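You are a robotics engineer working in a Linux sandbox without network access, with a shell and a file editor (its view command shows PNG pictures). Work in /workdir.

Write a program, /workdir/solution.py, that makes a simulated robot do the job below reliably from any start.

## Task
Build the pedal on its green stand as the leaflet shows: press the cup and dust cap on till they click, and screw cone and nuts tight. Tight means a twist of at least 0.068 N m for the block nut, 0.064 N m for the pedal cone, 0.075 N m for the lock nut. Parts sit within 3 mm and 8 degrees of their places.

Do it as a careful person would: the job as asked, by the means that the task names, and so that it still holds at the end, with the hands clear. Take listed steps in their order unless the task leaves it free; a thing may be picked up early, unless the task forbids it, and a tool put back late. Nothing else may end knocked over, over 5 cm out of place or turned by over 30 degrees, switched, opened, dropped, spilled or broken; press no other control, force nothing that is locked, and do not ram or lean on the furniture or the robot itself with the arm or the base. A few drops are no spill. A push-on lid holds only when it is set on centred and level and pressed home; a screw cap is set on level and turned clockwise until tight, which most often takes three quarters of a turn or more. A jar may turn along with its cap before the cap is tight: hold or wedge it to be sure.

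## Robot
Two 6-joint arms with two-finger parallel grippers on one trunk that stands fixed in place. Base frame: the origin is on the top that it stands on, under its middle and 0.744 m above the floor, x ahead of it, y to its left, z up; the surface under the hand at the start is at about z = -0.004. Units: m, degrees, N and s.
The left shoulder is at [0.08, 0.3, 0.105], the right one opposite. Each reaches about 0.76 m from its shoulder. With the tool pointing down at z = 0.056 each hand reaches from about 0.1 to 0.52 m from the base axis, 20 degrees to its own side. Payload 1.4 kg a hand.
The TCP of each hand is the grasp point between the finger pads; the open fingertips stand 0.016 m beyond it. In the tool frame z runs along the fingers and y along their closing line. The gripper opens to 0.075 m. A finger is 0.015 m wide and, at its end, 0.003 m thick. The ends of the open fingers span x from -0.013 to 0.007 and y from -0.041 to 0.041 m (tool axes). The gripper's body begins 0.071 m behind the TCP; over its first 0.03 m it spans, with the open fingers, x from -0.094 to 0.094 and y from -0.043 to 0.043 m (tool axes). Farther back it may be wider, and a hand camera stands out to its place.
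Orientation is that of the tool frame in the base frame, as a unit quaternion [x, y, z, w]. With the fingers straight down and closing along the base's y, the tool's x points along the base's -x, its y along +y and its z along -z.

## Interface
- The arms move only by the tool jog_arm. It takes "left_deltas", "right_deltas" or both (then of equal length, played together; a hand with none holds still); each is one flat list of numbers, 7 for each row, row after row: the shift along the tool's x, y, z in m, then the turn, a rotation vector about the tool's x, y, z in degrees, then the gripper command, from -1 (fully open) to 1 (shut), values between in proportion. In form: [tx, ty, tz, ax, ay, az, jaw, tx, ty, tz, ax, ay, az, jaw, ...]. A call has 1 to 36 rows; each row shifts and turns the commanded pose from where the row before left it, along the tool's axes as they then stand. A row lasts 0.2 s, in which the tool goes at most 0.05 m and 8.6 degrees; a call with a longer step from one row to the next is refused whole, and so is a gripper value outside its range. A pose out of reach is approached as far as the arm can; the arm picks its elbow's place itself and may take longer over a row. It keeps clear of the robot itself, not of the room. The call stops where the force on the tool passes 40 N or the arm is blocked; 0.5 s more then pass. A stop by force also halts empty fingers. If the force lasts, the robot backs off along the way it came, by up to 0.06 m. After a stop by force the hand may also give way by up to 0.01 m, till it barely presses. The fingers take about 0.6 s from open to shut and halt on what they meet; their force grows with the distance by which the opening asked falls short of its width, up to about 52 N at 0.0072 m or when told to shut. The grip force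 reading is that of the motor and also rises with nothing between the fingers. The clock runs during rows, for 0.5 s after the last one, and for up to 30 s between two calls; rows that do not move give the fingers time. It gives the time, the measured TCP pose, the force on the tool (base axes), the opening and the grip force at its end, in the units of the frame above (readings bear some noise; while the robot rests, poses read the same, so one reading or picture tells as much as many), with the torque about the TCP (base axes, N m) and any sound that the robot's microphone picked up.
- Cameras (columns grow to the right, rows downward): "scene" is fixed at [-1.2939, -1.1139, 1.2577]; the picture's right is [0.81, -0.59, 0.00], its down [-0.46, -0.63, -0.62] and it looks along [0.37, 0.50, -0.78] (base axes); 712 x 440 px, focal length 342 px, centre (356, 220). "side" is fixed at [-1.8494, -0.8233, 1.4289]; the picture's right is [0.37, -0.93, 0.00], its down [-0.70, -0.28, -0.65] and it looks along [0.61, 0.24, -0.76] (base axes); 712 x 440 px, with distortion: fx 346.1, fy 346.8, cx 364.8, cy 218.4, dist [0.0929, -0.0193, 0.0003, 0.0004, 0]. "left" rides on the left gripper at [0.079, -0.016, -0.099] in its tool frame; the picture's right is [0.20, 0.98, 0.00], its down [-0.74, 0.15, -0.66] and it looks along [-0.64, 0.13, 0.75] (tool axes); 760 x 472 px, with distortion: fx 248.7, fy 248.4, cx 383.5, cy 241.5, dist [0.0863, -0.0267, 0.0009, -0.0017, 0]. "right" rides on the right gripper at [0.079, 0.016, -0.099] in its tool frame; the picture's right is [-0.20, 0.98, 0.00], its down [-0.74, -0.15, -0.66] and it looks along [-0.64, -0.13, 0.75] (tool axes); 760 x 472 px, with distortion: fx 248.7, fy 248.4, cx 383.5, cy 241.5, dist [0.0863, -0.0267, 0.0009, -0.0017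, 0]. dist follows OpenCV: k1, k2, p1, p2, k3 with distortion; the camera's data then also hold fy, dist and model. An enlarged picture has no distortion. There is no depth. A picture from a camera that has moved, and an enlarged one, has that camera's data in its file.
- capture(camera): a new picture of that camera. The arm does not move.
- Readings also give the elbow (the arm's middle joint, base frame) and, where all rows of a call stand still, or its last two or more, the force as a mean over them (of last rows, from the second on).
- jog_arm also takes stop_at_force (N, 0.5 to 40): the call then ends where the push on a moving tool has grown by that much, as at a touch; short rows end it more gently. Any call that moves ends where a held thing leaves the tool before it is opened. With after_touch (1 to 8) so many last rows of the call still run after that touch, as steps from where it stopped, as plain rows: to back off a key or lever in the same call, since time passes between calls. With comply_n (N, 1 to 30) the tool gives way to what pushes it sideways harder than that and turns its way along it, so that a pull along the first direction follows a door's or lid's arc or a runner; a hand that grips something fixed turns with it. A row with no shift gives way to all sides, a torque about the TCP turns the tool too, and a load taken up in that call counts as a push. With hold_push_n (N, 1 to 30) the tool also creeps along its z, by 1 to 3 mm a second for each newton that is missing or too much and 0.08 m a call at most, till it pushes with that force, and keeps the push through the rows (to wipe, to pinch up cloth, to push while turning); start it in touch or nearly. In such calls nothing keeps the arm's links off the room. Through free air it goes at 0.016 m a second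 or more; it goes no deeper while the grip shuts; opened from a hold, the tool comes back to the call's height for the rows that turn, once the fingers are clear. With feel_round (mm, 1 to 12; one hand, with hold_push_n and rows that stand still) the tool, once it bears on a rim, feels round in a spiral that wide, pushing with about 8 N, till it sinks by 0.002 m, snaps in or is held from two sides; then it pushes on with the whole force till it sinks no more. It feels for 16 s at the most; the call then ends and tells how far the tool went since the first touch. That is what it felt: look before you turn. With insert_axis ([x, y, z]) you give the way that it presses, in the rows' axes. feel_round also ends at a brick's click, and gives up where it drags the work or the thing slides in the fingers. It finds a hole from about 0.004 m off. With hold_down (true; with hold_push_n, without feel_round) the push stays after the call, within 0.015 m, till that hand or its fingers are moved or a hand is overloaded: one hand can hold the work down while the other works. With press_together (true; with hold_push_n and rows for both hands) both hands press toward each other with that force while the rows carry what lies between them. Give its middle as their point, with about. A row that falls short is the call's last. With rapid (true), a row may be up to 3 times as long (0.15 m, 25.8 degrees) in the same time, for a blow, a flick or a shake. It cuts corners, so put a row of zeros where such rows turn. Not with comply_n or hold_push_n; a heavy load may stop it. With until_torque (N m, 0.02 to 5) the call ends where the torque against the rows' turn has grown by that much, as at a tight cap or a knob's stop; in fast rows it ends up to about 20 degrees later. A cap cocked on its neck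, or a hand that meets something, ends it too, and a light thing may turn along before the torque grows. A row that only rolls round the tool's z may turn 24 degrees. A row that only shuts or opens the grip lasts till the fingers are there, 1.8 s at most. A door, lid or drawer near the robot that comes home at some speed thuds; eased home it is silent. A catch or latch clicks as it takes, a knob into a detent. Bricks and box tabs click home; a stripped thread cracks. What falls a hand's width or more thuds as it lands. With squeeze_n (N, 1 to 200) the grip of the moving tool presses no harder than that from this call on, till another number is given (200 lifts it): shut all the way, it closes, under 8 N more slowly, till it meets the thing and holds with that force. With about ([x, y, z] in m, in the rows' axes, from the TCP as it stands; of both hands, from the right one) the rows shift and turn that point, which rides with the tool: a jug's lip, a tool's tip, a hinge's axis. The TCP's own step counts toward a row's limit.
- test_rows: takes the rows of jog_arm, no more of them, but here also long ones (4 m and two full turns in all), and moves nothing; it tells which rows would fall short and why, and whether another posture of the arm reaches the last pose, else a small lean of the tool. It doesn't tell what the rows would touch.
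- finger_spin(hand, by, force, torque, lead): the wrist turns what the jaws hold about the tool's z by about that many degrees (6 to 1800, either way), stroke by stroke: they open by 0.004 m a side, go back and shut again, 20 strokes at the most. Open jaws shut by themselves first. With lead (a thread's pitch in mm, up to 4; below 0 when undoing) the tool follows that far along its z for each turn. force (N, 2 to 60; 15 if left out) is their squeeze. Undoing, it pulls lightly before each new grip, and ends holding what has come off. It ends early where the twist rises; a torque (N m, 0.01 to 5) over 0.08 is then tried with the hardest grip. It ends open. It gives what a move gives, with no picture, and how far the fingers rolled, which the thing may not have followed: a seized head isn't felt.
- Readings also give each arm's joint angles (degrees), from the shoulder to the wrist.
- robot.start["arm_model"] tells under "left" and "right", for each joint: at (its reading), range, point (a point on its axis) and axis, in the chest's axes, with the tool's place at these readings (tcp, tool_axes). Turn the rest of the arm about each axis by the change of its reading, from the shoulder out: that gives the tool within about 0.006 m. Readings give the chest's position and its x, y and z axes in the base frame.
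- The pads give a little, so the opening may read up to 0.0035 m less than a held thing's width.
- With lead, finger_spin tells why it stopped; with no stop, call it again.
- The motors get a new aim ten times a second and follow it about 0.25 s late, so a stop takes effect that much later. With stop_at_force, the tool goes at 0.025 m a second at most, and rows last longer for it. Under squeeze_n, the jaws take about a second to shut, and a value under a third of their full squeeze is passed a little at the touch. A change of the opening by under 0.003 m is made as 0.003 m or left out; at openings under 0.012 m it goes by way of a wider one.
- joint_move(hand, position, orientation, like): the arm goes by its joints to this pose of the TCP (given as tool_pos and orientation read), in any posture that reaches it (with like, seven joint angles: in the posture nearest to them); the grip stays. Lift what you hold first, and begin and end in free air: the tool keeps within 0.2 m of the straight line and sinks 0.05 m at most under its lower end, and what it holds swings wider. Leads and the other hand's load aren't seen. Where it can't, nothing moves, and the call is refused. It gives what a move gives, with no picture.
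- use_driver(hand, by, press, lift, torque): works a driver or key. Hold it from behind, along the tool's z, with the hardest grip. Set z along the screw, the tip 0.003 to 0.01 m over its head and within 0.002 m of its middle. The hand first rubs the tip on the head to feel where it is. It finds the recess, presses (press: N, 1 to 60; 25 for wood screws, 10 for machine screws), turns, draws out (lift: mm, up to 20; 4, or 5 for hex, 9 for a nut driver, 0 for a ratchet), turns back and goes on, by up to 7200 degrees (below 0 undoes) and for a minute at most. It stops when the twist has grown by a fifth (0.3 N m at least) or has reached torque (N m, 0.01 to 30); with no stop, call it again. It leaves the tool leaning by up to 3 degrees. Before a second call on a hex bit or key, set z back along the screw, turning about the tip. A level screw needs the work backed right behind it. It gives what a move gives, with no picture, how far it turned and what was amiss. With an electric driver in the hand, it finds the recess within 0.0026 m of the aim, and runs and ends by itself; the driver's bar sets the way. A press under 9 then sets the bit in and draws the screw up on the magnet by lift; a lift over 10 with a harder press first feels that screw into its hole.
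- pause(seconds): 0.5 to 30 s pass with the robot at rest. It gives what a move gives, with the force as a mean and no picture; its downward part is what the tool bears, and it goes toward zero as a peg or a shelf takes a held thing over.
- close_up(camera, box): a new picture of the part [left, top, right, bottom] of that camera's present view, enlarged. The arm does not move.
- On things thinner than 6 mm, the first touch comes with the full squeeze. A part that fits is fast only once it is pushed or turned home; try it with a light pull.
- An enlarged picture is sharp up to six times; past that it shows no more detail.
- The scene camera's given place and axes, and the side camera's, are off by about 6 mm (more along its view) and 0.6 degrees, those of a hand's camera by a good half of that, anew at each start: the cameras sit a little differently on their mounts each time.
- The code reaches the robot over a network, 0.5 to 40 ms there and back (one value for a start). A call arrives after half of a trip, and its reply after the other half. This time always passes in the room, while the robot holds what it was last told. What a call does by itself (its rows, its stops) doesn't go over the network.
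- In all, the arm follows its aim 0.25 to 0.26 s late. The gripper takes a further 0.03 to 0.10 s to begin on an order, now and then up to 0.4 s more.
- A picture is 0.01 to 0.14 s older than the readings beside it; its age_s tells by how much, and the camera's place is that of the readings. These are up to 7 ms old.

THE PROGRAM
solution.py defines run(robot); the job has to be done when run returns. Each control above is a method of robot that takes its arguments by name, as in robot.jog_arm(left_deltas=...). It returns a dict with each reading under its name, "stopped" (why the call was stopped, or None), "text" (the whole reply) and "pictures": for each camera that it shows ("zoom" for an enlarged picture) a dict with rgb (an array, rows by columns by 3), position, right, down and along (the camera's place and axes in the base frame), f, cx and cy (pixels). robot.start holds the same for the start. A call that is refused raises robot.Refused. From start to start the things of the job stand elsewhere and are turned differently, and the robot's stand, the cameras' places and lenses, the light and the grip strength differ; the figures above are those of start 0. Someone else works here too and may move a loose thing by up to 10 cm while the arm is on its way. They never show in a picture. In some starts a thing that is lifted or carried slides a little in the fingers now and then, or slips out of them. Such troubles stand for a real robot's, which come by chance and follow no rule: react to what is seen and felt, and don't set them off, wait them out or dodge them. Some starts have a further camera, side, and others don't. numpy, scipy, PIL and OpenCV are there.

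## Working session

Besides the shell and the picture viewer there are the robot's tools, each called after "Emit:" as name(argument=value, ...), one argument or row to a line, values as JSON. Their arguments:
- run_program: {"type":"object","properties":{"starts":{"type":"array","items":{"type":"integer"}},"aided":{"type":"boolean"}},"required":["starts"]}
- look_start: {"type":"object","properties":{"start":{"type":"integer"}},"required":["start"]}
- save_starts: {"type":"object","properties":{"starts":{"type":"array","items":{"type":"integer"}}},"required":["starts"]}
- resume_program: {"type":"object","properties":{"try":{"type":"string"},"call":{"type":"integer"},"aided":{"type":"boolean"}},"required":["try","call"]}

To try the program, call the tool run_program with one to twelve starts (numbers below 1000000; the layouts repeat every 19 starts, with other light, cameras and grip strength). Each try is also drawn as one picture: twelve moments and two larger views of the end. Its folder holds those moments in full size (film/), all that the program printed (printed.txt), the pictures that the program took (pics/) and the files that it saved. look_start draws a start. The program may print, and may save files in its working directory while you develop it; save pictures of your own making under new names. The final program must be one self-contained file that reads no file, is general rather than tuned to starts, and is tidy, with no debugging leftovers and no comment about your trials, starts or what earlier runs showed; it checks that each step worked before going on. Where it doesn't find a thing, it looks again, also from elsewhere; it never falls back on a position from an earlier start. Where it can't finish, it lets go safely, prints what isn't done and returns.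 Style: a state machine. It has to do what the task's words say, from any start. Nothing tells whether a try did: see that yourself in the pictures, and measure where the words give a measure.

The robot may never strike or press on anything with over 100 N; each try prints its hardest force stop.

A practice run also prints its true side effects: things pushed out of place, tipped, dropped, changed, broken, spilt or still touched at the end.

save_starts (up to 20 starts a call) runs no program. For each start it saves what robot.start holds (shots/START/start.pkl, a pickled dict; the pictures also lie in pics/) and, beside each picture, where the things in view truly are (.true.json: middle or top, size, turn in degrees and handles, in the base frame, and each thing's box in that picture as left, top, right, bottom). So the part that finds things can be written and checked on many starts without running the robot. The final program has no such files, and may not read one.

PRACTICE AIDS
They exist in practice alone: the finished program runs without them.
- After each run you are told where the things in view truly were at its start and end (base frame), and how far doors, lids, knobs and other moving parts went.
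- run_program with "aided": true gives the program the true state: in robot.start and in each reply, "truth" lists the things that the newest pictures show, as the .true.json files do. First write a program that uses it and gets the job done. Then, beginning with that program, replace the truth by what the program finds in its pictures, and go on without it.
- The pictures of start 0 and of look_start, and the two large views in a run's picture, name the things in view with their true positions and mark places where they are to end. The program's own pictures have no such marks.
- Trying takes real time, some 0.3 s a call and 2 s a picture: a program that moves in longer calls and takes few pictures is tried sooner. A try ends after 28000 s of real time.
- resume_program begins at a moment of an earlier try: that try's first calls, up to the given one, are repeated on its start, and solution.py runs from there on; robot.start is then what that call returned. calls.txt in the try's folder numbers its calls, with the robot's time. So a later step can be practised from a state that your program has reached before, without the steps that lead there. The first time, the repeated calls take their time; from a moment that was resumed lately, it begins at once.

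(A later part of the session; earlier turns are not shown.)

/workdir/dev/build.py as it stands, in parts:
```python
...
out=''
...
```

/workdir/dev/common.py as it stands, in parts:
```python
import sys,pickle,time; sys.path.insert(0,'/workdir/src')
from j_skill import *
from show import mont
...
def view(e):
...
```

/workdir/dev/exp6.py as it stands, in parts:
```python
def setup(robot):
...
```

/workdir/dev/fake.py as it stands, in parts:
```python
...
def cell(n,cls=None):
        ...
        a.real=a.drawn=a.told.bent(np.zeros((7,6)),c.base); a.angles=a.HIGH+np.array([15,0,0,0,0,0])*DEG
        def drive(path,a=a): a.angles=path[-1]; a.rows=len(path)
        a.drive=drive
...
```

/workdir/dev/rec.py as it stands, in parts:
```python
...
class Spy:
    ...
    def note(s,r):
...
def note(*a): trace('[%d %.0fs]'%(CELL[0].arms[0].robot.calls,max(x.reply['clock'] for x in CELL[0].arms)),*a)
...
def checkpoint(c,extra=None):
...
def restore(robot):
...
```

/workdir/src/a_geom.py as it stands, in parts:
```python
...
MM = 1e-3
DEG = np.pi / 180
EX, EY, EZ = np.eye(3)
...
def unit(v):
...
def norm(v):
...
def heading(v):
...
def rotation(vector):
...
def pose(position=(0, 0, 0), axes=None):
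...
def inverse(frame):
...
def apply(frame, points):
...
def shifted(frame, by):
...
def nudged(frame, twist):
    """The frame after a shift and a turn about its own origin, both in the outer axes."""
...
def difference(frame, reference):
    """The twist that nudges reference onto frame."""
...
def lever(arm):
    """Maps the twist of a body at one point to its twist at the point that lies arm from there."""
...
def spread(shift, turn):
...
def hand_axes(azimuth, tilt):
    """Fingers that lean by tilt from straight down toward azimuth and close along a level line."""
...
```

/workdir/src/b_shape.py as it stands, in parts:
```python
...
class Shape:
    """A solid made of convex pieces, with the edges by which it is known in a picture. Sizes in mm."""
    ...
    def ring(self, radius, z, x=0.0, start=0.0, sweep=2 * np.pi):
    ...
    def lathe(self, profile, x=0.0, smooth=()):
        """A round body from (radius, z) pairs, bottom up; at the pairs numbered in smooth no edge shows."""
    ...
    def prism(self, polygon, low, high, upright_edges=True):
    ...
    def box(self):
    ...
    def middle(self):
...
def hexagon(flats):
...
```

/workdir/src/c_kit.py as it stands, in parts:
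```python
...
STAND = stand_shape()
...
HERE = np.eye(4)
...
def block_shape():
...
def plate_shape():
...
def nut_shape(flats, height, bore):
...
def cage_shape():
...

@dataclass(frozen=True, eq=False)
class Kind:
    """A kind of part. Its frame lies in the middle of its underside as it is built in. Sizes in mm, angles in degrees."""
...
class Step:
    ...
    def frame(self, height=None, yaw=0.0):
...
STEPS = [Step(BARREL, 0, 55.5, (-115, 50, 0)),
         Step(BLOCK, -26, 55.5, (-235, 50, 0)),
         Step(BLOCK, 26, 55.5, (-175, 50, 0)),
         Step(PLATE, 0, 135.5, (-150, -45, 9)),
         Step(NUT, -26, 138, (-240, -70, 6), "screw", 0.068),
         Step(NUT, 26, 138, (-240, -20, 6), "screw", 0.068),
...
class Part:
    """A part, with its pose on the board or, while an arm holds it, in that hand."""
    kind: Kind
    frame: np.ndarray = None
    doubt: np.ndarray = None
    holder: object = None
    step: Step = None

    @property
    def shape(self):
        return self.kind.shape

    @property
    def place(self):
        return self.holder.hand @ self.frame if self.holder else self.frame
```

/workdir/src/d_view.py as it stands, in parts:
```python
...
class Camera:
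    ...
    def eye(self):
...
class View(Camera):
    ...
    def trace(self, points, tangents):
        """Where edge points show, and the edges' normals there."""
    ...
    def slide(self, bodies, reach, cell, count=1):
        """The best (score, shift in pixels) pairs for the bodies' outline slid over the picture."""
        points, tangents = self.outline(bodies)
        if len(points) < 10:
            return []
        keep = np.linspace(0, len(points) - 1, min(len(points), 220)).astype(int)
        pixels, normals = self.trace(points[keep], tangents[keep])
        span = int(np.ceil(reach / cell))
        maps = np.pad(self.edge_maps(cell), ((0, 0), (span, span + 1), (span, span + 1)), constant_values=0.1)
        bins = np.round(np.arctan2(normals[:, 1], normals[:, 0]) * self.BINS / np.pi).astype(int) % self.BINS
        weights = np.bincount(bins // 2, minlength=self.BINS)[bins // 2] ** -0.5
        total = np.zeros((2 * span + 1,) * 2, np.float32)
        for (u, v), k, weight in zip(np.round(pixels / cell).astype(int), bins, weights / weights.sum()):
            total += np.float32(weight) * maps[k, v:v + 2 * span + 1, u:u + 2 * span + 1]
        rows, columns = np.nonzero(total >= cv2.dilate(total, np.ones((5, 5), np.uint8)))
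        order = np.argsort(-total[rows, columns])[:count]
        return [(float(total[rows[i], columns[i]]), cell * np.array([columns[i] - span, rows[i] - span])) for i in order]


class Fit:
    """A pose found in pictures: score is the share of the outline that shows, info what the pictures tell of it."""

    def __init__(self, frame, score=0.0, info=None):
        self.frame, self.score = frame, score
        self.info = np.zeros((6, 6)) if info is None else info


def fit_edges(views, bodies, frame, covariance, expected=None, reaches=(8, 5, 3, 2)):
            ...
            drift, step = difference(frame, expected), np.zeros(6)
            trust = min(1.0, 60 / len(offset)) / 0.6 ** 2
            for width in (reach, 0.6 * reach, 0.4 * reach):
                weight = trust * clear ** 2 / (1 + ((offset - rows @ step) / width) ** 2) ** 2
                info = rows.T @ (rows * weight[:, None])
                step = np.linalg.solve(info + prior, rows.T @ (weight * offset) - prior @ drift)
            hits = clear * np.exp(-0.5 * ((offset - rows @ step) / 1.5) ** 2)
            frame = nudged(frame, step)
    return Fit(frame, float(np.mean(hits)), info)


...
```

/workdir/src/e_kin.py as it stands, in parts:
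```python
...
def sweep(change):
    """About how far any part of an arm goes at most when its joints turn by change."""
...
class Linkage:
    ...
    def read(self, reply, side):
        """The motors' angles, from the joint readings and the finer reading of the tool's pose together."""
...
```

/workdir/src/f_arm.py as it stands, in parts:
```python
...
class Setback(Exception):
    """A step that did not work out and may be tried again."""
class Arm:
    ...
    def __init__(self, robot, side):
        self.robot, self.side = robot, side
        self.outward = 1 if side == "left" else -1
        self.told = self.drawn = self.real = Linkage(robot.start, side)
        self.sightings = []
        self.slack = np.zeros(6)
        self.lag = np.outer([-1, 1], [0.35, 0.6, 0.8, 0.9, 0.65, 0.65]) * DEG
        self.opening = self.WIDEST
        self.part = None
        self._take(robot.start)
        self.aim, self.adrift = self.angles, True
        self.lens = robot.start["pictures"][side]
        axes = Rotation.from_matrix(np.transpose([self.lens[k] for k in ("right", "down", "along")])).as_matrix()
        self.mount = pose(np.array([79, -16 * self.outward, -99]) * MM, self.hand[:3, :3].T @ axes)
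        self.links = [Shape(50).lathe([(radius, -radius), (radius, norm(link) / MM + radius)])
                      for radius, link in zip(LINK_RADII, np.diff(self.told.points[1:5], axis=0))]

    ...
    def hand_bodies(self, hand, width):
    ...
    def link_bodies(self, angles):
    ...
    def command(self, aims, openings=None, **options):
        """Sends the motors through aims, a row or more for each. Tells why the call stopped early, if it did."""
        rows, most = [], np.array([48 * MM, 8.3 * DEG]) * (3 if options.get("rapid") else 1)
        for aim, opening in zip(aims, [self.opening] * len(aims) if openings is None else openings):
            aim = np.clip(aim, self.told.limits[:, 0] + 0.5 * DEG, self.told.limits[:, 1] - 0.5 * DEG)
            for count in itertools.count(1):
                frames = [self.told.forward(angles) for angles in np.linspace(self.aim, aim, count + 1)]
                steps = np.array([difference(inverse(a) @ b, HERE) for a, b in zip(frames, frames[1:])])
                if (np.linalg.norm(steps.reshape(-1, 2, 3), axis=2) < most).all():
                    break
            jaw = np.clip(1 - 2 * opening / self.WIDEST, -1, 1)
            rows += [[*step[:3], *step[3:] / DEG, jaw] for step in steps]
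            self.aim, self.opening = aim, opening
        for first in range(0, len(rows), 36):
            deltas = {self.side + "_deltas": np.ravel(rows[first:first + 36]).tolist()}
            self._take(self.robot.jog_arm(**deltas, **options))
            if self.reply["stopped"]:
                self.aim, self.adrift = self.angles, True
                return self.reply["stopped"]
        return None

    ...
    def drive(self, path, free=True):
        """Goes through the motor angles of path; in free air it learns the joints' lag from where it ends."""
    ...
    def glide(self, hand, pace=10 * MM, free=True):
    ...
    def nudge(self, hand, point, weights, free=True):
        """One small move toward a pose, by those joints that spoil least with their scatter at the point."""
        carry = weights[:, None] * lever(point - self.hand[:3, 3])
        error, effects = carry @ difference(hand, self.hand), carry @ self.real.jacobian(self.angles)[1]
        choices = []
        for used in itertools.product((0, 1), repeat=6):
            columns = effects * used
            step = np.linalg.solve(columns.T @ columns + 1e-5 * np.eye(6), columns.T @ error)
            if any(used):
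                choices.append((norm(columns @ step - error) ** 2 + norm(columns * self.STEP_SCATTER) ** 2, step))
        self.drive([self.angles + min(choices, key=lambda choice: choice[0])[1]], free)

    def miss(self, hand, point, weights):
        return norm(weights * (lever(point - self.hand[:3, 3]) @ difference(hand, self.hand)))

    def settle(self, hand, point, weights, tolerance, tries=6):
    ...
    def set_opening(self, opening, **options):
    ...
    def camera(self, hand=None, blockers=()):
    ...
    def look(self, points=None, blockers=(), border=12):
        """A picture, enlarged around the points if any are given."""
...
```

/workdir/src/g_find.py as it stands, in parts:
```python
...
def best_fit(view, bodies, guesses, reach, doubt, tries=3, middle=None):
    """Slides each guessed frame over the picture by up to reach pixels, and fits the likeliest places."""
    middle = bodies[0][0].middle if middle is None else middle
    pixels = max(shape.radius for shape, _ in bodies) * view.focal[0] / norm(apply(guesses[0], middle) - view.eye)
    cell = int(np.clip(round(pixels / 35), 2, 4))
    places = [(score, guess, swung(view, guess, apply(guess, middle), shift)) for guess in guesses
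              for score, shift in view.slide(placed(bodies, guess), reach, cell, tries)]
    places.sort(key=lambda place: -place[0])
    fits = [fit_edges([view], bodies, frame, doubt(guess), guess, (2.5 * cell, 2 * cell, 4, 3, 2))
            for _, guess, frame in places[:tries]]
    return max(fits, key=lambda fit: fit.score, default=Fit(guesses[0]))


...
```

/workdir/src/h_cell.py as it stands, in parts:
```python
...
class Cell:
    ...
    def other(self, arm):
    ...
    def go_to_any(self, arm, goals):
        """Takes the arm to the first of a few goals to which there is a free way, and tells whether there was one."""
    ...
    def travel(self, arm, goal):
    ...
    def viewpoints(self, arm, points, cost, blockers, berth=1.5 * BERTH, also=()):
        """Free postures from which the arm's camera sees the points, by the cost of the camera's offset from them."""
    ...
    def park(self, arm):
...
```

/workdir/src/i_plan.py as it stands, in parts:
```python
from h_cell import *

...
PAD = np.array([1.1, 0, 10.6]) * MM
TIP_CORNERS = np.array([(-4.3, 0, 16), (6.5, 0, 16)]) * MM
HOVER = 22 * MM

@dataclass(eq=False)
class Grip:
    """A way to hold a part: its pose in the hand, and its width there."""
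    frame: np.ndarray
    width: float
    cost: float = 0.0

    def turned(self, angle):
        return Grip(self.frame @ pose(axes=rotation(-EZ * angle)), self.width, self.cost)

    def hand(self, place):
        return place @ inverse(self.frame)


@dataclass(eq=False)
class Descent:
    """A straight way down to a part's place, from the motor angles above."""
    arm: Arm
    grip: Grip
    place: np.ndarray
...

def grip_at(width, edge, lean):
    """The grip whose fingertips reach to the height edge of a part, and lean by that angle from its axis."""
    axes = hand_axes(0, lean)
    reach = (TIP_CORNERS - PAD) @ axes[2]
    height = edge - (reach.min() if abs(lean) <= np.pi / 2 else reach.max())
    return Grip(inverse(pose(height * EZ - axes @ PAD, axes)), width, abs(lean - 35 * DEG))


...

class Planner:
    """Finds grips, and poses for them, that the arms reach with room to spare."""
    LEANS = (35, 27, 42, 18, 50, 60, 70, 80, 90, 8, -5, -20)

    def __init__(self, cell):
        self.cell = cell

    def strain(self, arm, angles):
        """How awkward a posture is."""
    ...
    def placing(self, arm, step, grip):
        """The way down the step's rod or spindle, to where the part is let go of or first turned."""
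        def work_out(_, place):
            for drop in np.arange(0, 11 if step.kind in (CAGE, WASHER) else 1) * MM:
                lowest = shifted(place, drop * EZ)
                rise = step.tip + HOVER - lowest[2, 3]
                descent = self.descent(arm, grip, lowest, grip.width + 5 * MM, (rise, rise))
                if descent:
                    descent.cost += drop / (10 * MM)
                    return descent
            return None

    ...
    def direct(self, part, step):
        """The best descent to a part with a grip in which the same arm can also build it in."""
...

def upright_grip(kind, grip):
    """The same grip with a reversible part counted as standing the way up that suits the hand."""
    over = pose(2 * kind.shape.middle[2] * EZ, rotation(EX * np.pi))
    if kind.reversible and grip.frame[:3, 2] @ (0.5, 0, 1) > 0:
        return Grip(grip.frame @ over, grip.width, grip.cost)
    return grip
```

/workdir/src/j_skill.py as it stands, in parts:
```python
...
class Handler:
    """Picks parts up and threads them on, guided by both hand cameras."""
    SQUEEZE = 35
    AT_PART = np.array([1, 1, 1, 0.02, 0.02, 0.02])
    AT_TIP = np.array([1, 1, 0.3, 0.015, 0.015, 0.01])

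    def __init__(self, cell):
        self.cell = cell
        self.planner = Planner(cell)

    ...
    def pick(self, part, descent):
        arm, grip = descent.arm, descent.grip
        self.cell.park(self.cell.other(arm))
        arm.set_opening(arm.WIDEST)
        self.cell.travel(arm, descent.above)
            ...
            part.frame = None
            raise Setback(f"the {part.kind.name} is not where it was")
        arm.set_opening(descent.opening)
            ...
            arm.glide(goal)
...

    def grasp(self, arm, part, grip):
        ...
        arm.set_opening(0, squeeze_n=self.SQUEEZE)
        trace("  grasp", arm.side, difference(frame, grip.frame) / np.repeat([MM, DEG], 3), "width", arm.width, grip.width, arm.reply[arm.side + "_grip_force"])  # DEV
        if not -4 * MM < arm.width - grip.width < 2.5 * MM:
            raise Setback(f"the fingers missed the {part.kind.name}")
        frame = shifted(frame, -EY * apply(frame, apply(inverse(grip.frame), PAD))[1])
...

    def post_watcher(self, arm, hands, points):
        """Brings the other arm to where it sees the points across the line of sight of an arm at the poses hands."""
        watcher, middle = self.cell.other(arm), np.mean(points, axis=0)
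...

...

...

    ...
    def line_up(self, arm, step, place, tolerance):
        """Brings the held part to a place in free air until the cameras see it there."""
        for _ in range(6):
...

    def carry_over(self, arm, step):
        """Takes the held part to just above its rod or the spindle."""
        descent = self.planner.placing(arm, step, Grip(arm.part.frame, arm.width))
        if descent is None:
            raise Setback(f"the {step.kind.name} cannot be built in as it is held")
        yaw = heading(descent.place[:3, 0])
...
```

View /workdir/pics/m.png

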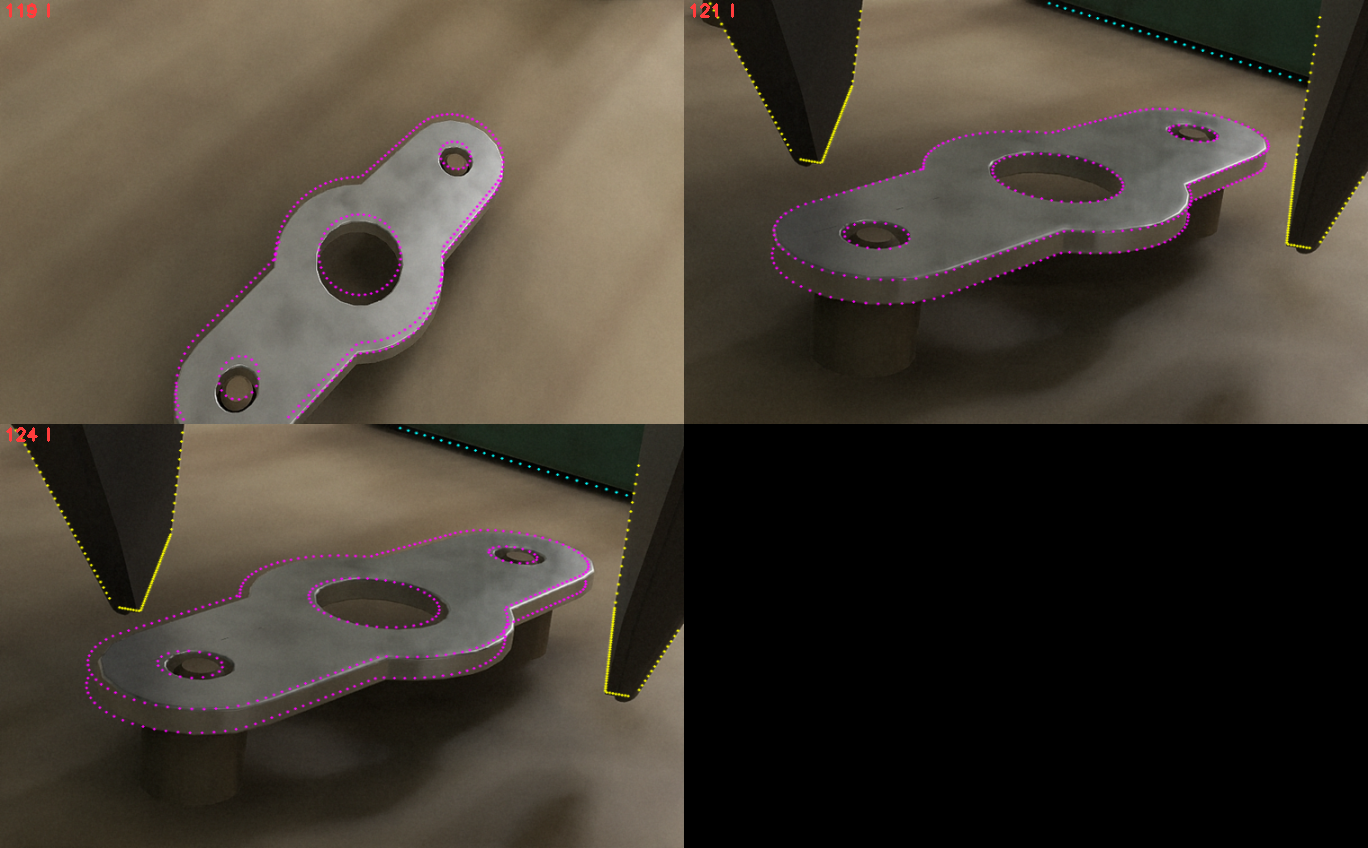

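```bash
cd /workdir
python3 - <<'E'
import re
p='/workdir/src/c_kit.py'; s=open(p).read()
a=s.index('@dataclass(frozen=True, eq=False)\nclass Kind'); b=s.index('@dataclass(frozen=True, eq=False)\nclass Step')
s=s[:a]+'''@dataclass(frozen=True)
class Band:
    """A place on a part where fingers can close. Sizes in mm, angles in degrees."""
    width: float
    turns: Sequence  # the turns about the part's axis at which they can
    lowest: float  # how far down the fingertips reach when they come from above
    highest: float  # and how far up when they come from below
    x: float = 0.0


@dataclass(frozen=True, eq=False)
class Kind:
    """A kind of part. Its frame lies in the middle of its underside as it is built in."""
    name: str
    shape: Shape
    folds: int  # how many turns about its axis look alike; 0 if all do
    reversible: bool
    bands: Sequence  # the best one first
    squeeze: float = 18.0

    @property
    def height(self):
        return self.shape.box[1][2]


ALL_ROUND, FOUR_FLATS, SIX_FLATS = range(0, 360, 15), range(0, 360, 90), range(30, 360, 60)
BARREL = Kind("barrel", Shape(1).lathe([(8.73, 0), (8.73, 80)]).ring(6.63, 0).ring(6.63, 80),
              0, True, [Band(17.5, ALL_ROUND, 55, 25)], 30)
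BLOCK = Kind("tread block", block_shape(), 4, True, [Band(23, FOUR_FLATS, 55, 25), Band(23, FOUR_FLATS, 68, 12)], 35)
PLATE = Kind("end plate", plate_shape(), 2, True, [Band(18.4, (0, 180), -5, 7.5, x) for x in (-21, 21)])
NUT = Kind("block nut", nut_shape(10, 6.9, 2.76), 6, True, [Band(10, SIX_FLATS, -1, 8), Band(10, SIX_FLATS, 1, 6)])
CUP = Kind("cup", Shape(0.8).lathe([(6.4, 0), (6.4, 6), (13, 6), (13, 8), (11.1, 8), (11.1, 14)]).ring(9.77, 14).ring(4.9, 0),
           0, False, [Band(26, ALL_ROUND, 1, 13)])
CAGE = Kind("ball cage", cage_shape(), 11, True, [Band(17.6, ALL_ROUND, -3.5, 7.5), Band(17.6, ALL_ROUND, 0.4, 3.6)])
CONE = Kind("cone", Shape(0.6).prism(hexagon(14), 2.6, 9.4).lathe([(5.5, 0), (8.55, 2.6)]).ring(4.23, 9.4).ring(4.23, 0),
            6, False, [Band(14, SIX_FLATS, 3.2, None), Band(17, ALL_ROUND, None, 5)])
WASHER = Kind("washer", Shape(0.5).lathe([(8, 0.2), (8, 1.35)]).ring(4.22, 0.2).ring(4.22, 1.35),
              0, True, [Band(16, ALL_ROUND, -5, 6.5), Band(16, ALL_ROUND, 0.1, 1.5)])
LOCK_NUT = Kind("lock nut", nut_shape(12, 6.5, 4.18), 6, True, [Band(12, SIX_FLATS, 0.5, 6), Band(12, SIX_FLATS, 1.5, 5)])
CAP = Kind("dust cap", Shape(0.8).lathe([(13, 0), (13, 22), (10.65, 26)], smooth=(1,)).ring(11.9, 0),
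           0, False, [Band(26, ALL_ROUND, 8, 14)], 25)


'''+s[b:]
open(p,'w').write(s)

p='/workdir/src/i_plan.py'; s=open(p).read()
a=s.index('@dataclass(eq=False)\nclass Grip'); b=s.index('@dataclass(eq=False)\nclass Descent')
s=s[:a]+'''@dataclass(eq=False)
class Grip:
    """A way to hold a part: its pose in the hand, and the band by which it is held."""
    frame: np.ndarray
    band: Band
    cost: float = 0.0

    @property
    def width(self):
        return self.band.width * MM

    def moved(self, by):
        return Grip(self.frame @ by, self.band, self.cost)

    def hand(self, place):
        return place @ inverse(self.frame)


'''+s[b:]
a=s.index('def grip_at('); b=s.index('class Planner')
s=s[:a]+'''def grip_at(band, edge, lean, cost=0.0):
    """The grip whose fingertips reach to the height edge of a part, and lean by that angle from its axis."""
    axes = hand_axes(0, lean)
    reach = (TIP_CORNERS - PAD) @ axes[2]
    height = edge - (reach.min() if abs(lean) <= np.pi / 2 else reach.max())
    return Grip(inverse(pose((band.x * MM, 0, height) - axes @ PAD, axes)), band, cost)


def grips(kind, leans):
    for (rank, band), lean in itertools.product(enumerate(kind.bands), leans):
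        edge = band.lowest if abs(lean) <= 90 else band.highest
        if edge is not None:
            yield grip_at(band, edge * MM, lean * DEG, 0.5 * rank + abs(lean - 35) * DEG)


def turned_over(kind):
    return pose(2 * kind.shape.middle[2] * EZ, rotation(EX * np.pi))


def variants(kind, grip):
    """The grips that hold a part just as this one does, for all that can be told."""
    turned_ones = [grip.moved(pose(axes=rotation(-EZ * turn * DEG))) for turn in grip.band.turns]
    return turned_ones + [each.moved(turned_over(kind)) for each in turned_ones if kind.reversible]


def upright_grip(kind, grip):
    """The same grip with a reversible part counted as standing the way up that suits the hand."""
    return grip.moved(turned_over(kind)) if kind.reversible and grip.frame[:3, 2] @ (0.5, 0, 1) > 0 else grip


'''+s[b:s.index('\n\ndef upright_grip')]
s=s.replace("step.kind in (CAGE, WASHER) else","step.kind in (PLATE, CUP, CAGE, WASHER) else").replace("np.arange(0, 11 if","np.arange(0, 14 if")
open(p,'w').write(s)

p='/workdir/src/d_view.py'; s=open(p).read()
s=s.replace('''    def __init__(self, frame, score=0.0, info=None):
        self.frame, self.score = frame, score
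''','''    def __init__(self, frame, score=0.0, info=None, count=1, surprise=0.0):
        self.frame, self.score, self.count = frame, score, count
        self.merit = score - surprise / min(count, 120)
''')
s=s.replace('''    return Fit(frame, float(np.mean(hits)), info)
''','''    drift = difference(frame, expected)
    return Fit(frame, float(np.mean(hits)), info, len(hits), float(drift @ prior @ drift))
''')
s=s.replace('''        rows, columns = np.nonzero(total >=''','''        squares = np.linspace(-1, 1, 2 * span + 1, dtype=np.float32) ** 2
        total -= 0.06 * (squares[:, None] + squares)
        rows, columns = np.nonzero(total >=''')
open(p,'w').write(s)
p='/workdir/src/g_find.py'; s=open(p).read()
s=s.replace("return max(fits, key=lambda fit: fit.score, default=Fit(guesses[0]))","return max(fits, key=lambda fit: fit.merit, default=Fit(guesses[0]))")
open(p,'w').write(s)

p='/workdir/src/f_arm.py'; s=open(p).read()
s=s.replace("carry = weights[:, None] * lever(point - self.hand[:3, 3])","carry = weights @ lever(point - self.hand[:3, 3])")
s=s.replace("return norm(weights * (lever(point - self.hand[:3, 3]) @ difference(hand, self.hand)))","return norm(weights @ lever(point - self.hand[:3, 3]) @ difference(hand, self.hand))")
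open(p,'w').write(s)
E
git init -q . 2>/dev/null; printf 'runs\nshots\npics\n*.pkl\n__pycache__\nstart0\n' > .gitignore; git add -A >/dev/null 2>&1; git commit -qm wip 2>&1 | tail -1; which git
```

```text
bash: line 275: git: command not foundwhich: no git in (/usr/local/sbin:/usr/local/bin:/usr/sbin:/usr/bin:/sbin:/bin)
```

```bash
cd /workdir && rm -f .gitignore && mkdir -p bak && cp -r src bak/src_010 && cd src && mv i_plan.py j_plan.py && mv j_skill.py k_skill.py && sed -i 's/from h_cell import/from i_gauge import/' j_plan.py && sed -i 's/from j_skill import/from k_skill import/' ../dev/common.py && cat > i_gauge.py <<'E'
from h_cell import *


# ---------------------------------------------------------------- measuring

class Gauge:
    """A Kalman filter over the slack of both arms and the pose of one part, fed with close pictures."""
    SLACK = spread(1.5 * MM, 0.35 * DEG)
    PLAY = 0.09 * DEG
    JITTER = spread(0.06 * MM, 0.02 * DEG)
    TIPS = np.array([(0, 0, 165), (-26, 0, 148), (26, 0, 148), (-26, 0, 122), (26, 0, 122)]) * MM

    def __init__(self, cell):
        self.cell = cell
        self.covariance = block_diag(self.SLACK, self.SLACK, self.SLACK)
        self.marks = {arm: -np.inf for arm in cell.arms}
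        self.part = self.doubt = None

    def _slot(self, arm):
        return slice(0, 6) if arm is self.cell.arms[0] else slice(6, 12)

    def _carried(self, arm, frame):
        """How the state moves a frame that rides with an arm's hand."""
        rows = np.zeros((6, 18))
        if arm:
            rows[:, self._slot(arm)] = lever(frame[:3, 3] - arm.hand[:3, 3])
        return rows

    def _catch_up(self, part):
        """Allows for the arms' moves since the last picture, and for a new part or a new doubt about it."""
        if part and (part is not self.part or part.doubt is not self.doubt):
            self.covariance = block_diag(self.covariance[:12, :12], part.doubt)
        self.part = part
        for arm in self.cell.arms:
            slot, kept = self._slot(arm), np.exp((self.marks[arm] - arm.travelled) / (250 * MM))
            play = arm.real.jacobian(arm.angles)[1] * self.PLAY * (kept < 1)
            self.covariance[slot] *= kept
            self.covariance[:, slot] *= kept
            self.covariance[slot, slot] += (1 - kept ** 2) * self.SLACK + play @ play.T + self.JITTER
            self.marks[arm] = arm.travelled

    def _observe(self, arm, view, bodies, guesses, rows, anchor, least):
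        """Fits bodies at one of the guessed frames, which the state moves as rows tell, and takes a good fit in."""
        rows, view.frame = rows - self._carried(arm, guesses[0]), arm.hand @ arm.mount
        doubt = rows @ self.covariance @ rows.T + self.JITTER / 10
        carry = lever(guesses[0][:3, :3] @ anchor)[:3]
        reach = 3 * np.sqrt(np.linalg.eigvalsh(carry @ doubt @ carry.T)[-1]) / norm(apply(guesses[0], anchor) - view.eye)
        fit = best_fit(view, bodies, guesses, min(6 + reach * view.focal[0], 150), lambda _: doubt, 3, anchor)
        if fit.score < least or fit.count < 20:
            return None
        gain = self.covariance @ rows.T @ np.linalg.inv(doubt)
        change = gain @ difference(fit.frame, fit.expected)
        self.covariance = self.covariance - gain @ (doubt - np.linalg.inv(np.linalg.inv(doubt) + fit.info)) @ gain.T
        for each in self.cell.arms:
            each.slack = each.slack + change[self._slot(each)]
        if self.part:
            self.part.frame = nudged(self.part.frame, change[12:]) @ inverse(guesses[0]) @ fit.expected
            self.part.doubt = self.doubt = self.covariance[12:, 12:].copy()
        self.told = "%.2f/%d %s" % (fit.score, fit.count, (carry @ difference(fit.frame, fit.expected) / MM).round(1))  # DEV
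        return fit

    def _blockers(self, without):
        hands = [body for arm in self.cell.arms for body in arm.hand_bodies(arm.hand, arm.width)[:3]]
        return hands + [(part.shape, part.place) for part in self.cell.parts if part.frame is not None and part not in without]

    def _see_pedal(self, arm, view):
        built = [part for part in self.cell.parts if part.step and part is not self.part]
        view.blockers = self._blockers(built)
        bodies = [(STAND, HERE), *((part.shape, part.frame) for part in built)]
        self.told = None  # DEV
        fit = self._observe(arm, view, bodies, [HERE], np.zeros((6, 18)), self.TIPS.mean(axis=0), 0.35)
        trace("   pedal", view.n, arm.side, self.told)  # DEV
        return fit

    def _see_part(self, arm, view, variations=(HERE,)):
        part = self.part
        view.blockers = [(STAND, HERE), *self._blockers([part])]
        rows = self._carried(part.holder, part.place)
        rows[:, 12:] = np.kron(np.eye(2), part.holder.hand[:3, :3] if part.holder else np.eye(3))
        self.told = None  # DEV
        fit = self._observe(arm, view, [(part.shape, HERE)], [part.place @ each for each in variations], rows,
                            part.shape.middle, 0.36)
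        trace("   part ", view.n, arm.side, self.told)  # DEV
        return fit

    def inspect(self, arm, part, variations=(HERE,)):
        """Improves a part's pose with one arm's camera, and tells whether the part shows there."""
        self._catch_up(part)
        corners = apply(part.place, part.shape.corners)
        reach = (3 * MM + 3 * np.sqrt(part.doubt[0, 0])) / norm(corners.mean(axis=0) - arm.camera().eye)
        return bool(self._see_part(arm, arm.look(corners, border=reach * arm.lens["f"]), variations))

    def measure(self, part, arms):
        """Improves the pose of a part on or over the pedal, and tells with which arms' cameras it shows."""
        self._catch_up(part)
        corners = apply(part.place, part.shape.corners[part.shape.corners[:, 2] < 30 * MM])
        views = {arm: arm.look(np.vstack([corners, self.TIPS]), border=10) for arm in arms}
        seen = []
        for arm in sorted(arms, key=lambda arm: arm is part.holder):
            if arm is not part.holder:
                self._see_pedal(arm, views[arm])
            if self._see_part(arm, views[arm]):
                seen.append(arm)
            if arm is part.holder:
                self._see_pedal(arm, views[arm])
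        trace("  at", part.place[:3, 3] / MM, "lean", part.place[:2, 2] / DEG, "yaw", round(heading(part.place[:3, 0]) / DEG, 1), "in hand", part.frame[:3, 3] / MM, part.frame[:3, 2].round(3))  # DEV
        return seen
E
python3 - <<'E'
p='/workdir/src/d_view.py'; s=open(p).read()
s=s.replace('''    def __init__(self, frame, score=0.0, info=None, count=1, surprise=0.0):
        self.frame, self.score, self.count = frame, score, count
        self.merit = score - surprise / min(count, 120)
        self.info = np.zeros((6, 6)) if info is None else info
''','''    frame: np.ndarray
    score: float = 0.0
    info: np.ndarray = None
    count: int = 1
    expected: np.ndarray = None
    surprise: float = 0.0

    @property
    def merit(self):
        return self.score - self.surprise / min(self.count, 120)
''').replace('''class Fit:
    """A pose found in pictures: score is the share of the outline that shows, info what the pictures tell of it."""

''','''@dataclass(eq=False)
class Fit:
    """A pose found in pictures: score is the share of its count edge points that show, info what they tell of it."""
''').replace("len(hits), float(drift @ prior @ drift))","len(hits), expected, float(drift @ prior @ drift))")
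open(p,'w').write(s)
p='/workdir/src/f_arm.py'; s=open(p).read()
s=s.replace('''        self.slack = np.zeros(6)
        self.lag =''','''        self.slack = np.zeros(6)
        self.travelled = 0.0
        self.lag =''').replace('''            self.aim, self.opening = aim, opening
''','''            self.travelled += sweep(aim - self.aim) + 0.1 * MM
            self.aim, self.opening = aim, opening
''')
open(p,'w').write(s)
E
cat > k_skill.py <<'E'
from j_plan import *


# ---------------------------------------------------------------- handling parts

class Handler:
    """Picks parts up and threads them on, guided by both hand cameras."""
    AT_PART = np.diag([1, 1, 1, 0.02, 0.02, 0.02])

    def __init__(self, cell):
        self.cell = cell
        self.gauge = Gauge(cell)
        self.planner = Planner(cell)

    def pick(self, part, descent):
        arm, grip = descent.arm, descent.grip
        self.cell.park(self.cell.other(arm))
        arm.set_opening(arm.WIDEST)
        self.cell.travel(arm, descent.above)
        if not self.gauge.inspect(arm, part):
            part.frame = None
            raise Setback(f"the {part.kind.name} is not where it was")
        arm.set_opening(descent.opening)
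        rise = arm.hand[2, 3] - grip.hand(part.frame)[2, 3]
        clear = apply(part.frame, part.shape.corners)[:, 2].max() - apply(grip.hand(part.frame), TIP_CORNERS)[:, 2].min()
        for height, tolerance in ((clear + 8 * MM, 2 * MM), (2 * MM, 1.5 * MM)):
            goal = shifted(grip.hand(part.frame), min(height, rise) * EZ)
            arm.glide(goal)
            arm.settle(goal, apply(goal, PAD), self.AT_PART, tolerance)
            self.gauge.inspect(arm, part)
        for _ in range(3):
            goal = grip.hand(part.frame)
            if arm.miss(goal, apply(goal, PAD), self.AT_PART) < 0.8 * MM:
                break
            arm.settle(goal, apply(goal, PAD), self.AT_PART, 0.6 * MM)
            self.gauge.inspect(arm, part)
        self.grasp(arm, part, grip)
        self.check_hold(arm)
        start = arm.hand
        arm.glide(shifted(start, 14 * MM * EZ), 4 * MM, free=False)
        arm.glide(shifted(start, (rise - 3 * MM) * EZ), 15 * MM)
        self.check_hold(arm)

    def grasp(self, arm, part, grip):
        frame = inverse(arm.hand) @ part.place
        arm.set_opening(0, squeeze_n=part.kind.squeeze)
        trace("  grasp", arm.side, difference(frame, grip.frame) / np.repeat([MM, DEG], 3), "width", arm.width, grip.width, arm.reply[arm.side + "_grip_force"])  # DEV
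        if not -4 * MM < arm.width - grip.width < 2.5 * MM:
            raise Setback(f"the fingers missed the {part.kind.name}")
        frame = shifted(frame, -EY * apply(frame, apply(inverse(grip.frame), PAD))[1])
        part.frame, part.band = upright_grip(part.kind, Grip(frame, grip.band)).frame, grip.band
        part.holder, arm.part = arm, part
        part.doubt = self.slip(part, 1.0)

    def slip(self, part, size):
        """The doubt about a held part that may have slid and turned between the pads."""
        carry = lever(part.frame[:3, 3] - PAD)
        return carry @ spread(size * np.array([1, 0.3, 1]) * MM, size * np.array([1.2, 2, 1.2]) * DEG) @ carry.T

    def check_hold(self, arm):
        part = arm.part
        part.doubt = part.doubt + self.slip(part, 1.0)
        seen = self.gauge.inspect(arm, part)
        trace("  hold", seen, arm.width, part.frame[:3, 3] / MM, part.frame[:3, 2].round(3))  # DEV

    def post_watcher(self, arm, hands, points):
        """Brings the other arm to where it sees the points across the line of sight of an arm at the poses hands."""
        watcher, middle = self.cell.other(arm), np.mean(points, axis=0)
        sight = unit((hands[0] @ arm.mount)[:2, 3] - middle[:2])
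        worker = [body for hand in hands for body in arm.hand_bodies(hand, arm.width) + arm.link_bodies(arm.reach(hand))]

        def cost(offsets, postures):
            distance = np.linalg.norm(offsets, axis=1)
            return (5 * distance + 1.2 * (unit(offsets[:, :2]) @ sight) ** 2 + 2 * (offsets[:, 2] / distance - 0.35) ** 2
                    + 0.05 * np.linalg.norm(postures - watcher.angles, axis=1))

        blockers = self.cell.fixtures[3:] + worker[2:7]
        watcher.set_opening(watcher.WIDEST)
        return self.cell.go_to_any(watcher, self.cell.viewpoints(watcher, points, cost, blockers, also=worker))

    def measure(self, arm, slip=0.25):
        arm.part.doubt = arm.part.doubt + self.slip(arm.part, slip)
        return self.gauge.measure(arm.part, self.cell.arms)

    def line_up(self, arm, place, weights, tolerance):
        """Brings the held part to a place in free air until the cameras see it there."""
        for _ in range(8):
            goal = place @ inverse(arm.part.frame)
            if norm(arm.part.place[:3, 3] - place[:3, 3]) > 4 * MM:
                arm.glide(goal, 5 * MM)
            arm.settle(goal, place[:3, 3], weights, 0.8 * tolerance)
            self.measure(arm)
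            if arm.miss(place @ inverse(arm.part.frame), place[:3, 3], weights) < tolerance:
                break

    def carry_over(self, arm, step):
        """Takes the held part to just above its rod or the spindle."""
        descent = self.planner.placing(arm, step, Grip(arm.part.frame, arm.part.band))
        if descent is None:
            raise Setback(f"the {step.kind.name} cannot be built in as it is held")
        yaw = heading(descent.place[:3, 0])
        hands = [descent.grip.hand(place) for place in (step.frame(step.tip, yaw), descent.place, step.frame(step.tip + HOVER, yaw))]
        self.cell.travel(arm, descent.above)
        around = np.array([(0, 0, -12), (14, 0, 3), (-14, 0, 3), (0, 14, 3), (0, -14, 3), (0, 0, 25)]) * MM
        self.post_watcher(arm, [shifted(hands[0], 5 * MM * EZ), *hands[1:]], apply(step.frame(step.tip), around))
        self.check_hold(arm)
        self.measure(arm)
        return descent

    def thread_on(self, arm, step, yaw):
        """Gets the tip into the held part's hole. The elbow alone makes the last move, so that it runs true."""
        part, mouth = arm.part, step.frame(step.tip, yaw)
        hand, jacobian = arm.real.jacobian(arm.angles)
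        way = lever(part.place[:3, 3] - hand[:3, 3]) @ jacobian[:, 2]
        weights = np.diag([1, 1, 0.3, 0.015, 0.015, 0.03 if part.kind is PLATE else 0.008])
        weights[:2, 2] = -way[:2] / way[2]
        for gap, tolerance in ((8 * MM, 1.2 * MM), (3 * MM, 0.45 * MM)):
            self.line_up(arm, nudged(mouth, way * gap / way[2]), weights, tolerance)
        arm.drive([arm.angles + np.eye(6)[2] * (step.tip - 4 * MM - part.place[2, 3]) / way[2]], free=False)
        for _ in range(6):
            trace("  entering")  # DEV
            self.measure(arm, 0.6)
            if part.place[2, 3] < step.tip - 2 * MM:
                return True
            place = shifted(mouth, -4 * MM * EZ)
            arm.nudge(place @ inverse(part.frame), place[:3, 3], self.AT_PART, free=False)
        return False

    def lower(self, arm, place):
        """Slides the held part down in stages, each of which presses only lightly on whatever stops it."""
        part = arm.part
        for stage in itertools.count():
            goal = shifted(place, max(0.0, part.place[2, 3] - place[2, 3] - min(8 + 6 * stage, 20) * MM) * EZ)
            arm.glide(goal @ inverse(part.frame), 4 * MM, free=False)
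            if goal[2, 3] == place[2, 3] or part.place[2, 3] > goal[2, 3] + 4 * MM:
                return
E
sed -i 's/^    holder: object = None$/    holder: object = None\n    band: Band = None/' c_kit.py
cat > ../dev/exp7.py <<'E'
def run(robot):
    robot=Spy(robot)
    c,first=restore(robot) if 'CK' in globals() else (setup(robot),0)
    for a in c.arms: a.__dict__.setdefault('travelled',0.0)
    h=Handler(c)
    for i,s in list(enumerate(STEPS))[first:5]:
        TAG[0]=s.kind.name; note('==',s.kind.name)
        p=[p for p in c.parts if p.kind is s.kind and not p.step][0]; d=h.planner.direct(p,s); a=d.arm
        h.pick(p,d); note('carry'); e=h.carry_over(a,s); yaw=heading(e.place[:3,0])
        ok=h.thread_on(a,s,yaw); note('threaded',ok)
        if s.fixing=='screw' or not ok: checkpoint(c,i); break
        h.lower(a,shifted(e.place,-1*MM*EZ)); note('down',p.place[:3,3]/MM,(a.aim-a.angles)/DEG); h.measure(a)
        p.frame=p.place; p.holder=a.part=None; a.drive([a.angles],False); a.set_opening(a.width+7*MM)
        a.glide(shifted(a.hand,(.18-apply(a.hand,TIP_CORNERS)[:,2].min())*EZ)); p.frame=s.frame(None,yaw); p.doubt=spread(1.5*MM,2*DEG); h.gauge.measure(p,c.arms); p.step=s; checkpoint(c,i+1)
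E
cd ../dev && sed -i 's/def drive(path,a=a)/def drive(path,free=True,a=a)/' fake.py && python3 t4.py 18 4 && cd .. && python3 dev/build.py rec exp7 runs/010_start18/ck401.pkl
```

```text
18 barrel:l35 0.0+0.5 | block:l50 0.1+0.3 | block:l50 0.2+0.3 | plate:l35 0.4+1.3 | nut:l35 0.1+0.0 | nut:l35 0.0+0.1 | cup:r35 0.0+0.4 | cage:r35 0.0+1.5 | cone:r35 0.1+0.0 | washer:r35 0.0+0.5 | nut:l35 0.0+0.1 | cap:r35 0.0+0.1 14s
4 barrel:l35 0.0+0.4 | block:l50 0.0+0.7 | block:l42 0.1+0.2 | plate:l27 0.4+1.2 | nut:l35 0.2+0.0 | nut:l35 0.2+0.1 | cup:l35 0.1+0.5 | cage:l35 0.0+1.5 | cone:l35 0.0+0.0 | washer:l35 0.0+0.5 | nut:l35 0.0+0.1 | cap:l35 0.2+0.1 15s
```

Emit:
resume_program(
  try="010_start18",
  call=401,
  aided=true,
)

```text
start 18: the program ran to its end; ended at 630 s after 114 calls; force stops 0; side effects: rp nut is still touched; picture: runs/011_start18/film.png
truly, at the start (base frame, m): chrome barrel middle [0.425, 0.106, 0.043], turned -98.0 degrees; tread block middle [0.272, 0.01, 0.043], turned 15.0 degrees; tread block middle [0.384, 0.322, 0.031], turned -137.0 degrees; end plate middle [0.336, 0.155, 0.013], turned -98.0 degrees; ball cage middle [0.383, -0.176, 0.013], turned -98.0 degrees; block nut middle [0.374, 0.24, 0.012], turned -98.0 degrees; block nut middle [0.325, 0.248, 0.012], turned -98.0 degrees; pedal cup middle [0.432, -0.06, 0.01], turned -96.0 degrees; pedal cone middle [0.375, -0.235, 0.013], turned -98.0 degrees; dust cap middle [0.331, -0.225, 0.016], turned 51.0 degrees; green work shorts middle [0.46, 0.507, 0.024], its own corners (two of the hem, then the upper outer ends) [[0.477, 0.55, -0.008], [0.347, 0.561, -0.008], [0.333, 0.457, -0.003], [0.476, 0.41, -0.007]], the middle of its top edge [0.382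, 0.498, -0.008], 18% lying open; pedal stand middle [0.359, 0.0, 0.085], turned -98.0 degrees; rubber-block footpedal board middle [0.359, 0.0, 0.004], turned -98.0 degrees; leaflet middle [0.621, -0.013, 0.124], turned -108.0 degrees
truly, at the end (base frame, m): chrome barrel middle [0.359, 0.0, 0.099], turned -98.0 degrees; tread block middle [0.362, 0.025, 0.099], turned -8.0 degrees; tread block middle [0.355, -0.026, 0.099], turned 84.0 degrees; end plate middle [0.358, 0.0, 0.14], turned -99.0 degrees; ball cage middle [0.383, -0.176, 0.013], turned -98.0 degrees; copper washer middle [0.303, -0.103, 0.013], turned -98.0 degrees; block nut middle [0.325, 0.248, 0.012], turned -98.0 degrees; pedal cup middle [0.432, -0.06, 0.01], turned -96.0 degrees; lock nut middle [0.294, -0.162, 0.012], turned -98.0 degrees; dust cap middle [0.331, -0.225, 0.016], turned 51.0 degrees; pedal stand middle [0.359, 0.0, 0.085], turned -98.0 degrees; rubber-block footpedal board middle [0.359, 0.0, 0.004], turned -98.0 degrees; leaflet middle [0.621, -0.013, 0.124], turned -108.0 degrees
```

```bash
cd /workdir && cut -c1-150 runs/011_start18/log.txt
```

```text
[401 492s] == end plate
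   part  0 left 0.81/347 [ 0.5 -2.  -0.5]
   part  1 left 0.75/330 [ 3.3 -0.7  0.8]
   part  2 left 0.76/328 [-0.3 -0.1 -0.1]
   part  3 left 0.74/328 [-0.4  0.1  0.5]
  grasp left [ 0.   -0.18 -0.65 -0.04 -1.19 -0.34] width 0.0172 0.0184 15.5
   part  4 left 0.41/152 [-0.5 -0.2  0.8]
  hold True 0.0172 [-14.64  -0.02  23.15] [-0.55 -0.04 -0.83]
   part  5 left 0.37/155 [-0.2  0.1  0. ]
  hold True 0.0172 [-14.5    0.07  23.04] [-0.55 -0.05 -0.83]
[422 524s] carry
   part  6 left 0.38/154 [-0.4 -0.1  0.1]
  hold True 0.0172 [-14.24   0.01  22.7 ] [-0.55 -0.05 -0.83]
   pedal 8 right 0.44/796 [-0.1 -1.5  0. ]
   part  8 right 0.64/234 [-0.6 -0.   0.8]
   part  7 left 0.89/148 [0.5 0.  1.4]
   pedal 7 left 0.56/517 [ 0.2 -0.8  0.2]
  at [ -0.93  -0.75 188.21] lean [ 1.9  -0.09] yaw -0.6 in hand [-14.82  -0.17  21.59] [-0.58 -0.05 -0.81]
   pedal 10 right 0.43/843 [-0.  0. -0.]
   part  10 right 0.68/231 [ 2.   0.4 -1.2]
   part  9 left 0.89/148 [-0.1 -0.   0.1]
   pedal 9 left 0.47/451 [-0.4  1.5 -0.4]
  at [  5.1    2.61 171.86] lean [-0.69 -1.44] yaw -1.3 in hand [-14.83  -0.17  21.62] [-0.58 -0.05 -0.81]
   pedal 12 right 0.44/835 [ 0. -0.  0.]
   part  12 right 0.71/230 [-0.4  0.8 -0.1]
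   part  11 left 0.87/148 [-0. -0.  0.]
   pedal 11 left 0.46/454 [-0.2  0.8 -0.2]
  at [  1.71   3.86 173.88] lean [ 0.4  -1.51] yaw -0.2 in hand [-14.79  -0.16  21.58] [-0.58 -0.05 -0.81]
   pedal 14 right 0.43/807 [ 0. -0.  0.]
   part  14 right 0.68/229 [-0.7  1.1 -0.3]
   part  13 left 0.88/148 [-0. -0. -0.]
   pedal 13 left 0.42/445 [-0.   0.6 -0.2]
  at [  0.66   1.77 167.9 ] lean [-0.15 -0.55] yaw 0.3 in hand [-14.8   -0.14  21.62] [-0.58 -0.05 -0.81]
  entering
   pedal 16 right 0.43/793 [ 0. -0.  0.]
   part  16 right 0.64/223 [-0.6  1.1  0.3]
   part  15 left 0.87/142 [ 0.1 -0.1 -0.1]
   pedal 15 left 0.44/387 [ 0.   0.6 -0.2]
  at [ -0.81  -1.4  162.35] lean [0.32 0.46] yaw 0.4 in hand [-14.84  -0.15  21.68] [-0.58 -0.05 -0.81]
[448 552s] threaded True
[450 555s] down [  1.75   0.37 148.13] [ 0.21 -0.89  1.16 -0.8   0.16  0.47]
   pedal 18 right 0.41/757 [ 0. -0.  0.]
   part  18 right 0.61/209 [-0.9  1.1 -0.6]
   part  17 left 0.81/116 [-0.1 -0.   0.1]
   pedal 17 left 0.46/244 [-0.1 -0.2  0.1]
  at [  0.85   1.65 147.46] lean [-1.19 -1.2 ] yaw -0.4 in hand [-14.79  -0.16  21.27] [-0.57 -0.05 -0.82]
   pedal 19 left 0.53/256 [-6.5  0.2  0.2]
   part  19 left 0.82/115 [ 6.7  0.3 -2.6]
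   pedal 20 right 0.42/709 [ 0.  -0.1  0. ]
   part  20 right None
  at [  6.32   0.31 133.08] lean [-0.69 -0.38] yaw -2.5 in hand [  6.32   0.31 133.08] [-0.01 -0.01  1.  ]
[457 559s] CHECKPOINT 4
[457 559s] == block nut
   part  21 left 0.77/201 [-3.1 -0.6 -0.4]
   part  22 left 0.72/201 [ 0.7 -1.   0.8]
   part  23 left 0.72/200 [ 1.4 -0.5  1.4]
   part  24 left 0.72/201 [-0.  -0.  -0.3]
   part  25 left 0.73/201 [ 0.1 -0.  -0. ]
   part  26 left 0.72/201 [-0.1 -0.  -0.1]
  grasp left [-0.08 -0.24  0.83 -0.31  0.36  0.18] width 0.0092 0.01 33.6
   part  27 left 0.79/118 [ 0.1 -1.3  0.5]
  hold True 0.0092 [ 5.54 -0.   15.57] [-0.59 -0.01 -0.81]
   part  28 left 0.80/116 [-0.   0.4 -0.1]
  hold True 0.0092 [ 5.32  0.01 15.88] [-0.59 -0.01 -0.81]
[496 611s] carry
   part  29 left 0.83/115 [ 0.   0.1 -0. ]
  hold True 0.0092 [ 5.25  0.01 15.98] [-0.59  0.   -0.81]
   pedal 31 right None
   part  31 right 0.57/43 [ 0.2  0.7 -0.3]
   part  30 left 0.81/115 [-0.  0.  0.]
   pedal 30 left None
  at [-25.77   0.28 171.9 ] lean [0.29 0.74] yaw -29.3 in hand [ 5.24  0.04 15.93] [-0.59  0.   -0.8 ]
   pedal 33 right None
   part  33 right None
   part  32 left 0.80/115 [ 0.1  0.1 -0. ]
   pedal 32 left None
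  at [-23.62   2.94 156.29] lean [-0.85 -0.98] yaw -30.2 in hand [ 5.18  0.03 16.01] [-0.59  0.   -0.81]
   pedal 35 right None
   part  35 right None
   part  34 left 0.77/115 [ 0.  0. -0.]
   pedal 34 left None
  at [-24.94   1.44 151.14] lean [-0.46 -0.66] yaw -30.2 in hand [ 5.16  0.03 16.05] [-0.59 -0.   -0.81]
  entering
   pedal 37 right None
   part  37 right None
   part  36 left 0.74/115 [-0. -0.  0.]
   pedal 36 left None
  at [-26.95  -0.09 146.15] lean [-0.18 -0.23] yaw -30.1 in hand [ 5.16  0.01 16.02] [-0.59  0.   -0.81]
  entering
   pedal 39 right None
   part  39 right None
   part  38 left 0.78/115 [-0. -0.  0.]
   pedal 38 left None
  at [-26.91   0.48 145.18] lean [-0.39 -0.17] yaw -29.8 in hand [ 5.17  0.01 16.  ] [-0.59  0.   -0.81]
[515 630s] threaded True
[515 630s] CHECKPOINT 4
```

```bash
cd /workdir/dev && python3 ov.py 011_start18 5 17 18 20 38 39 -s0.9
```

```text
(no output)
```

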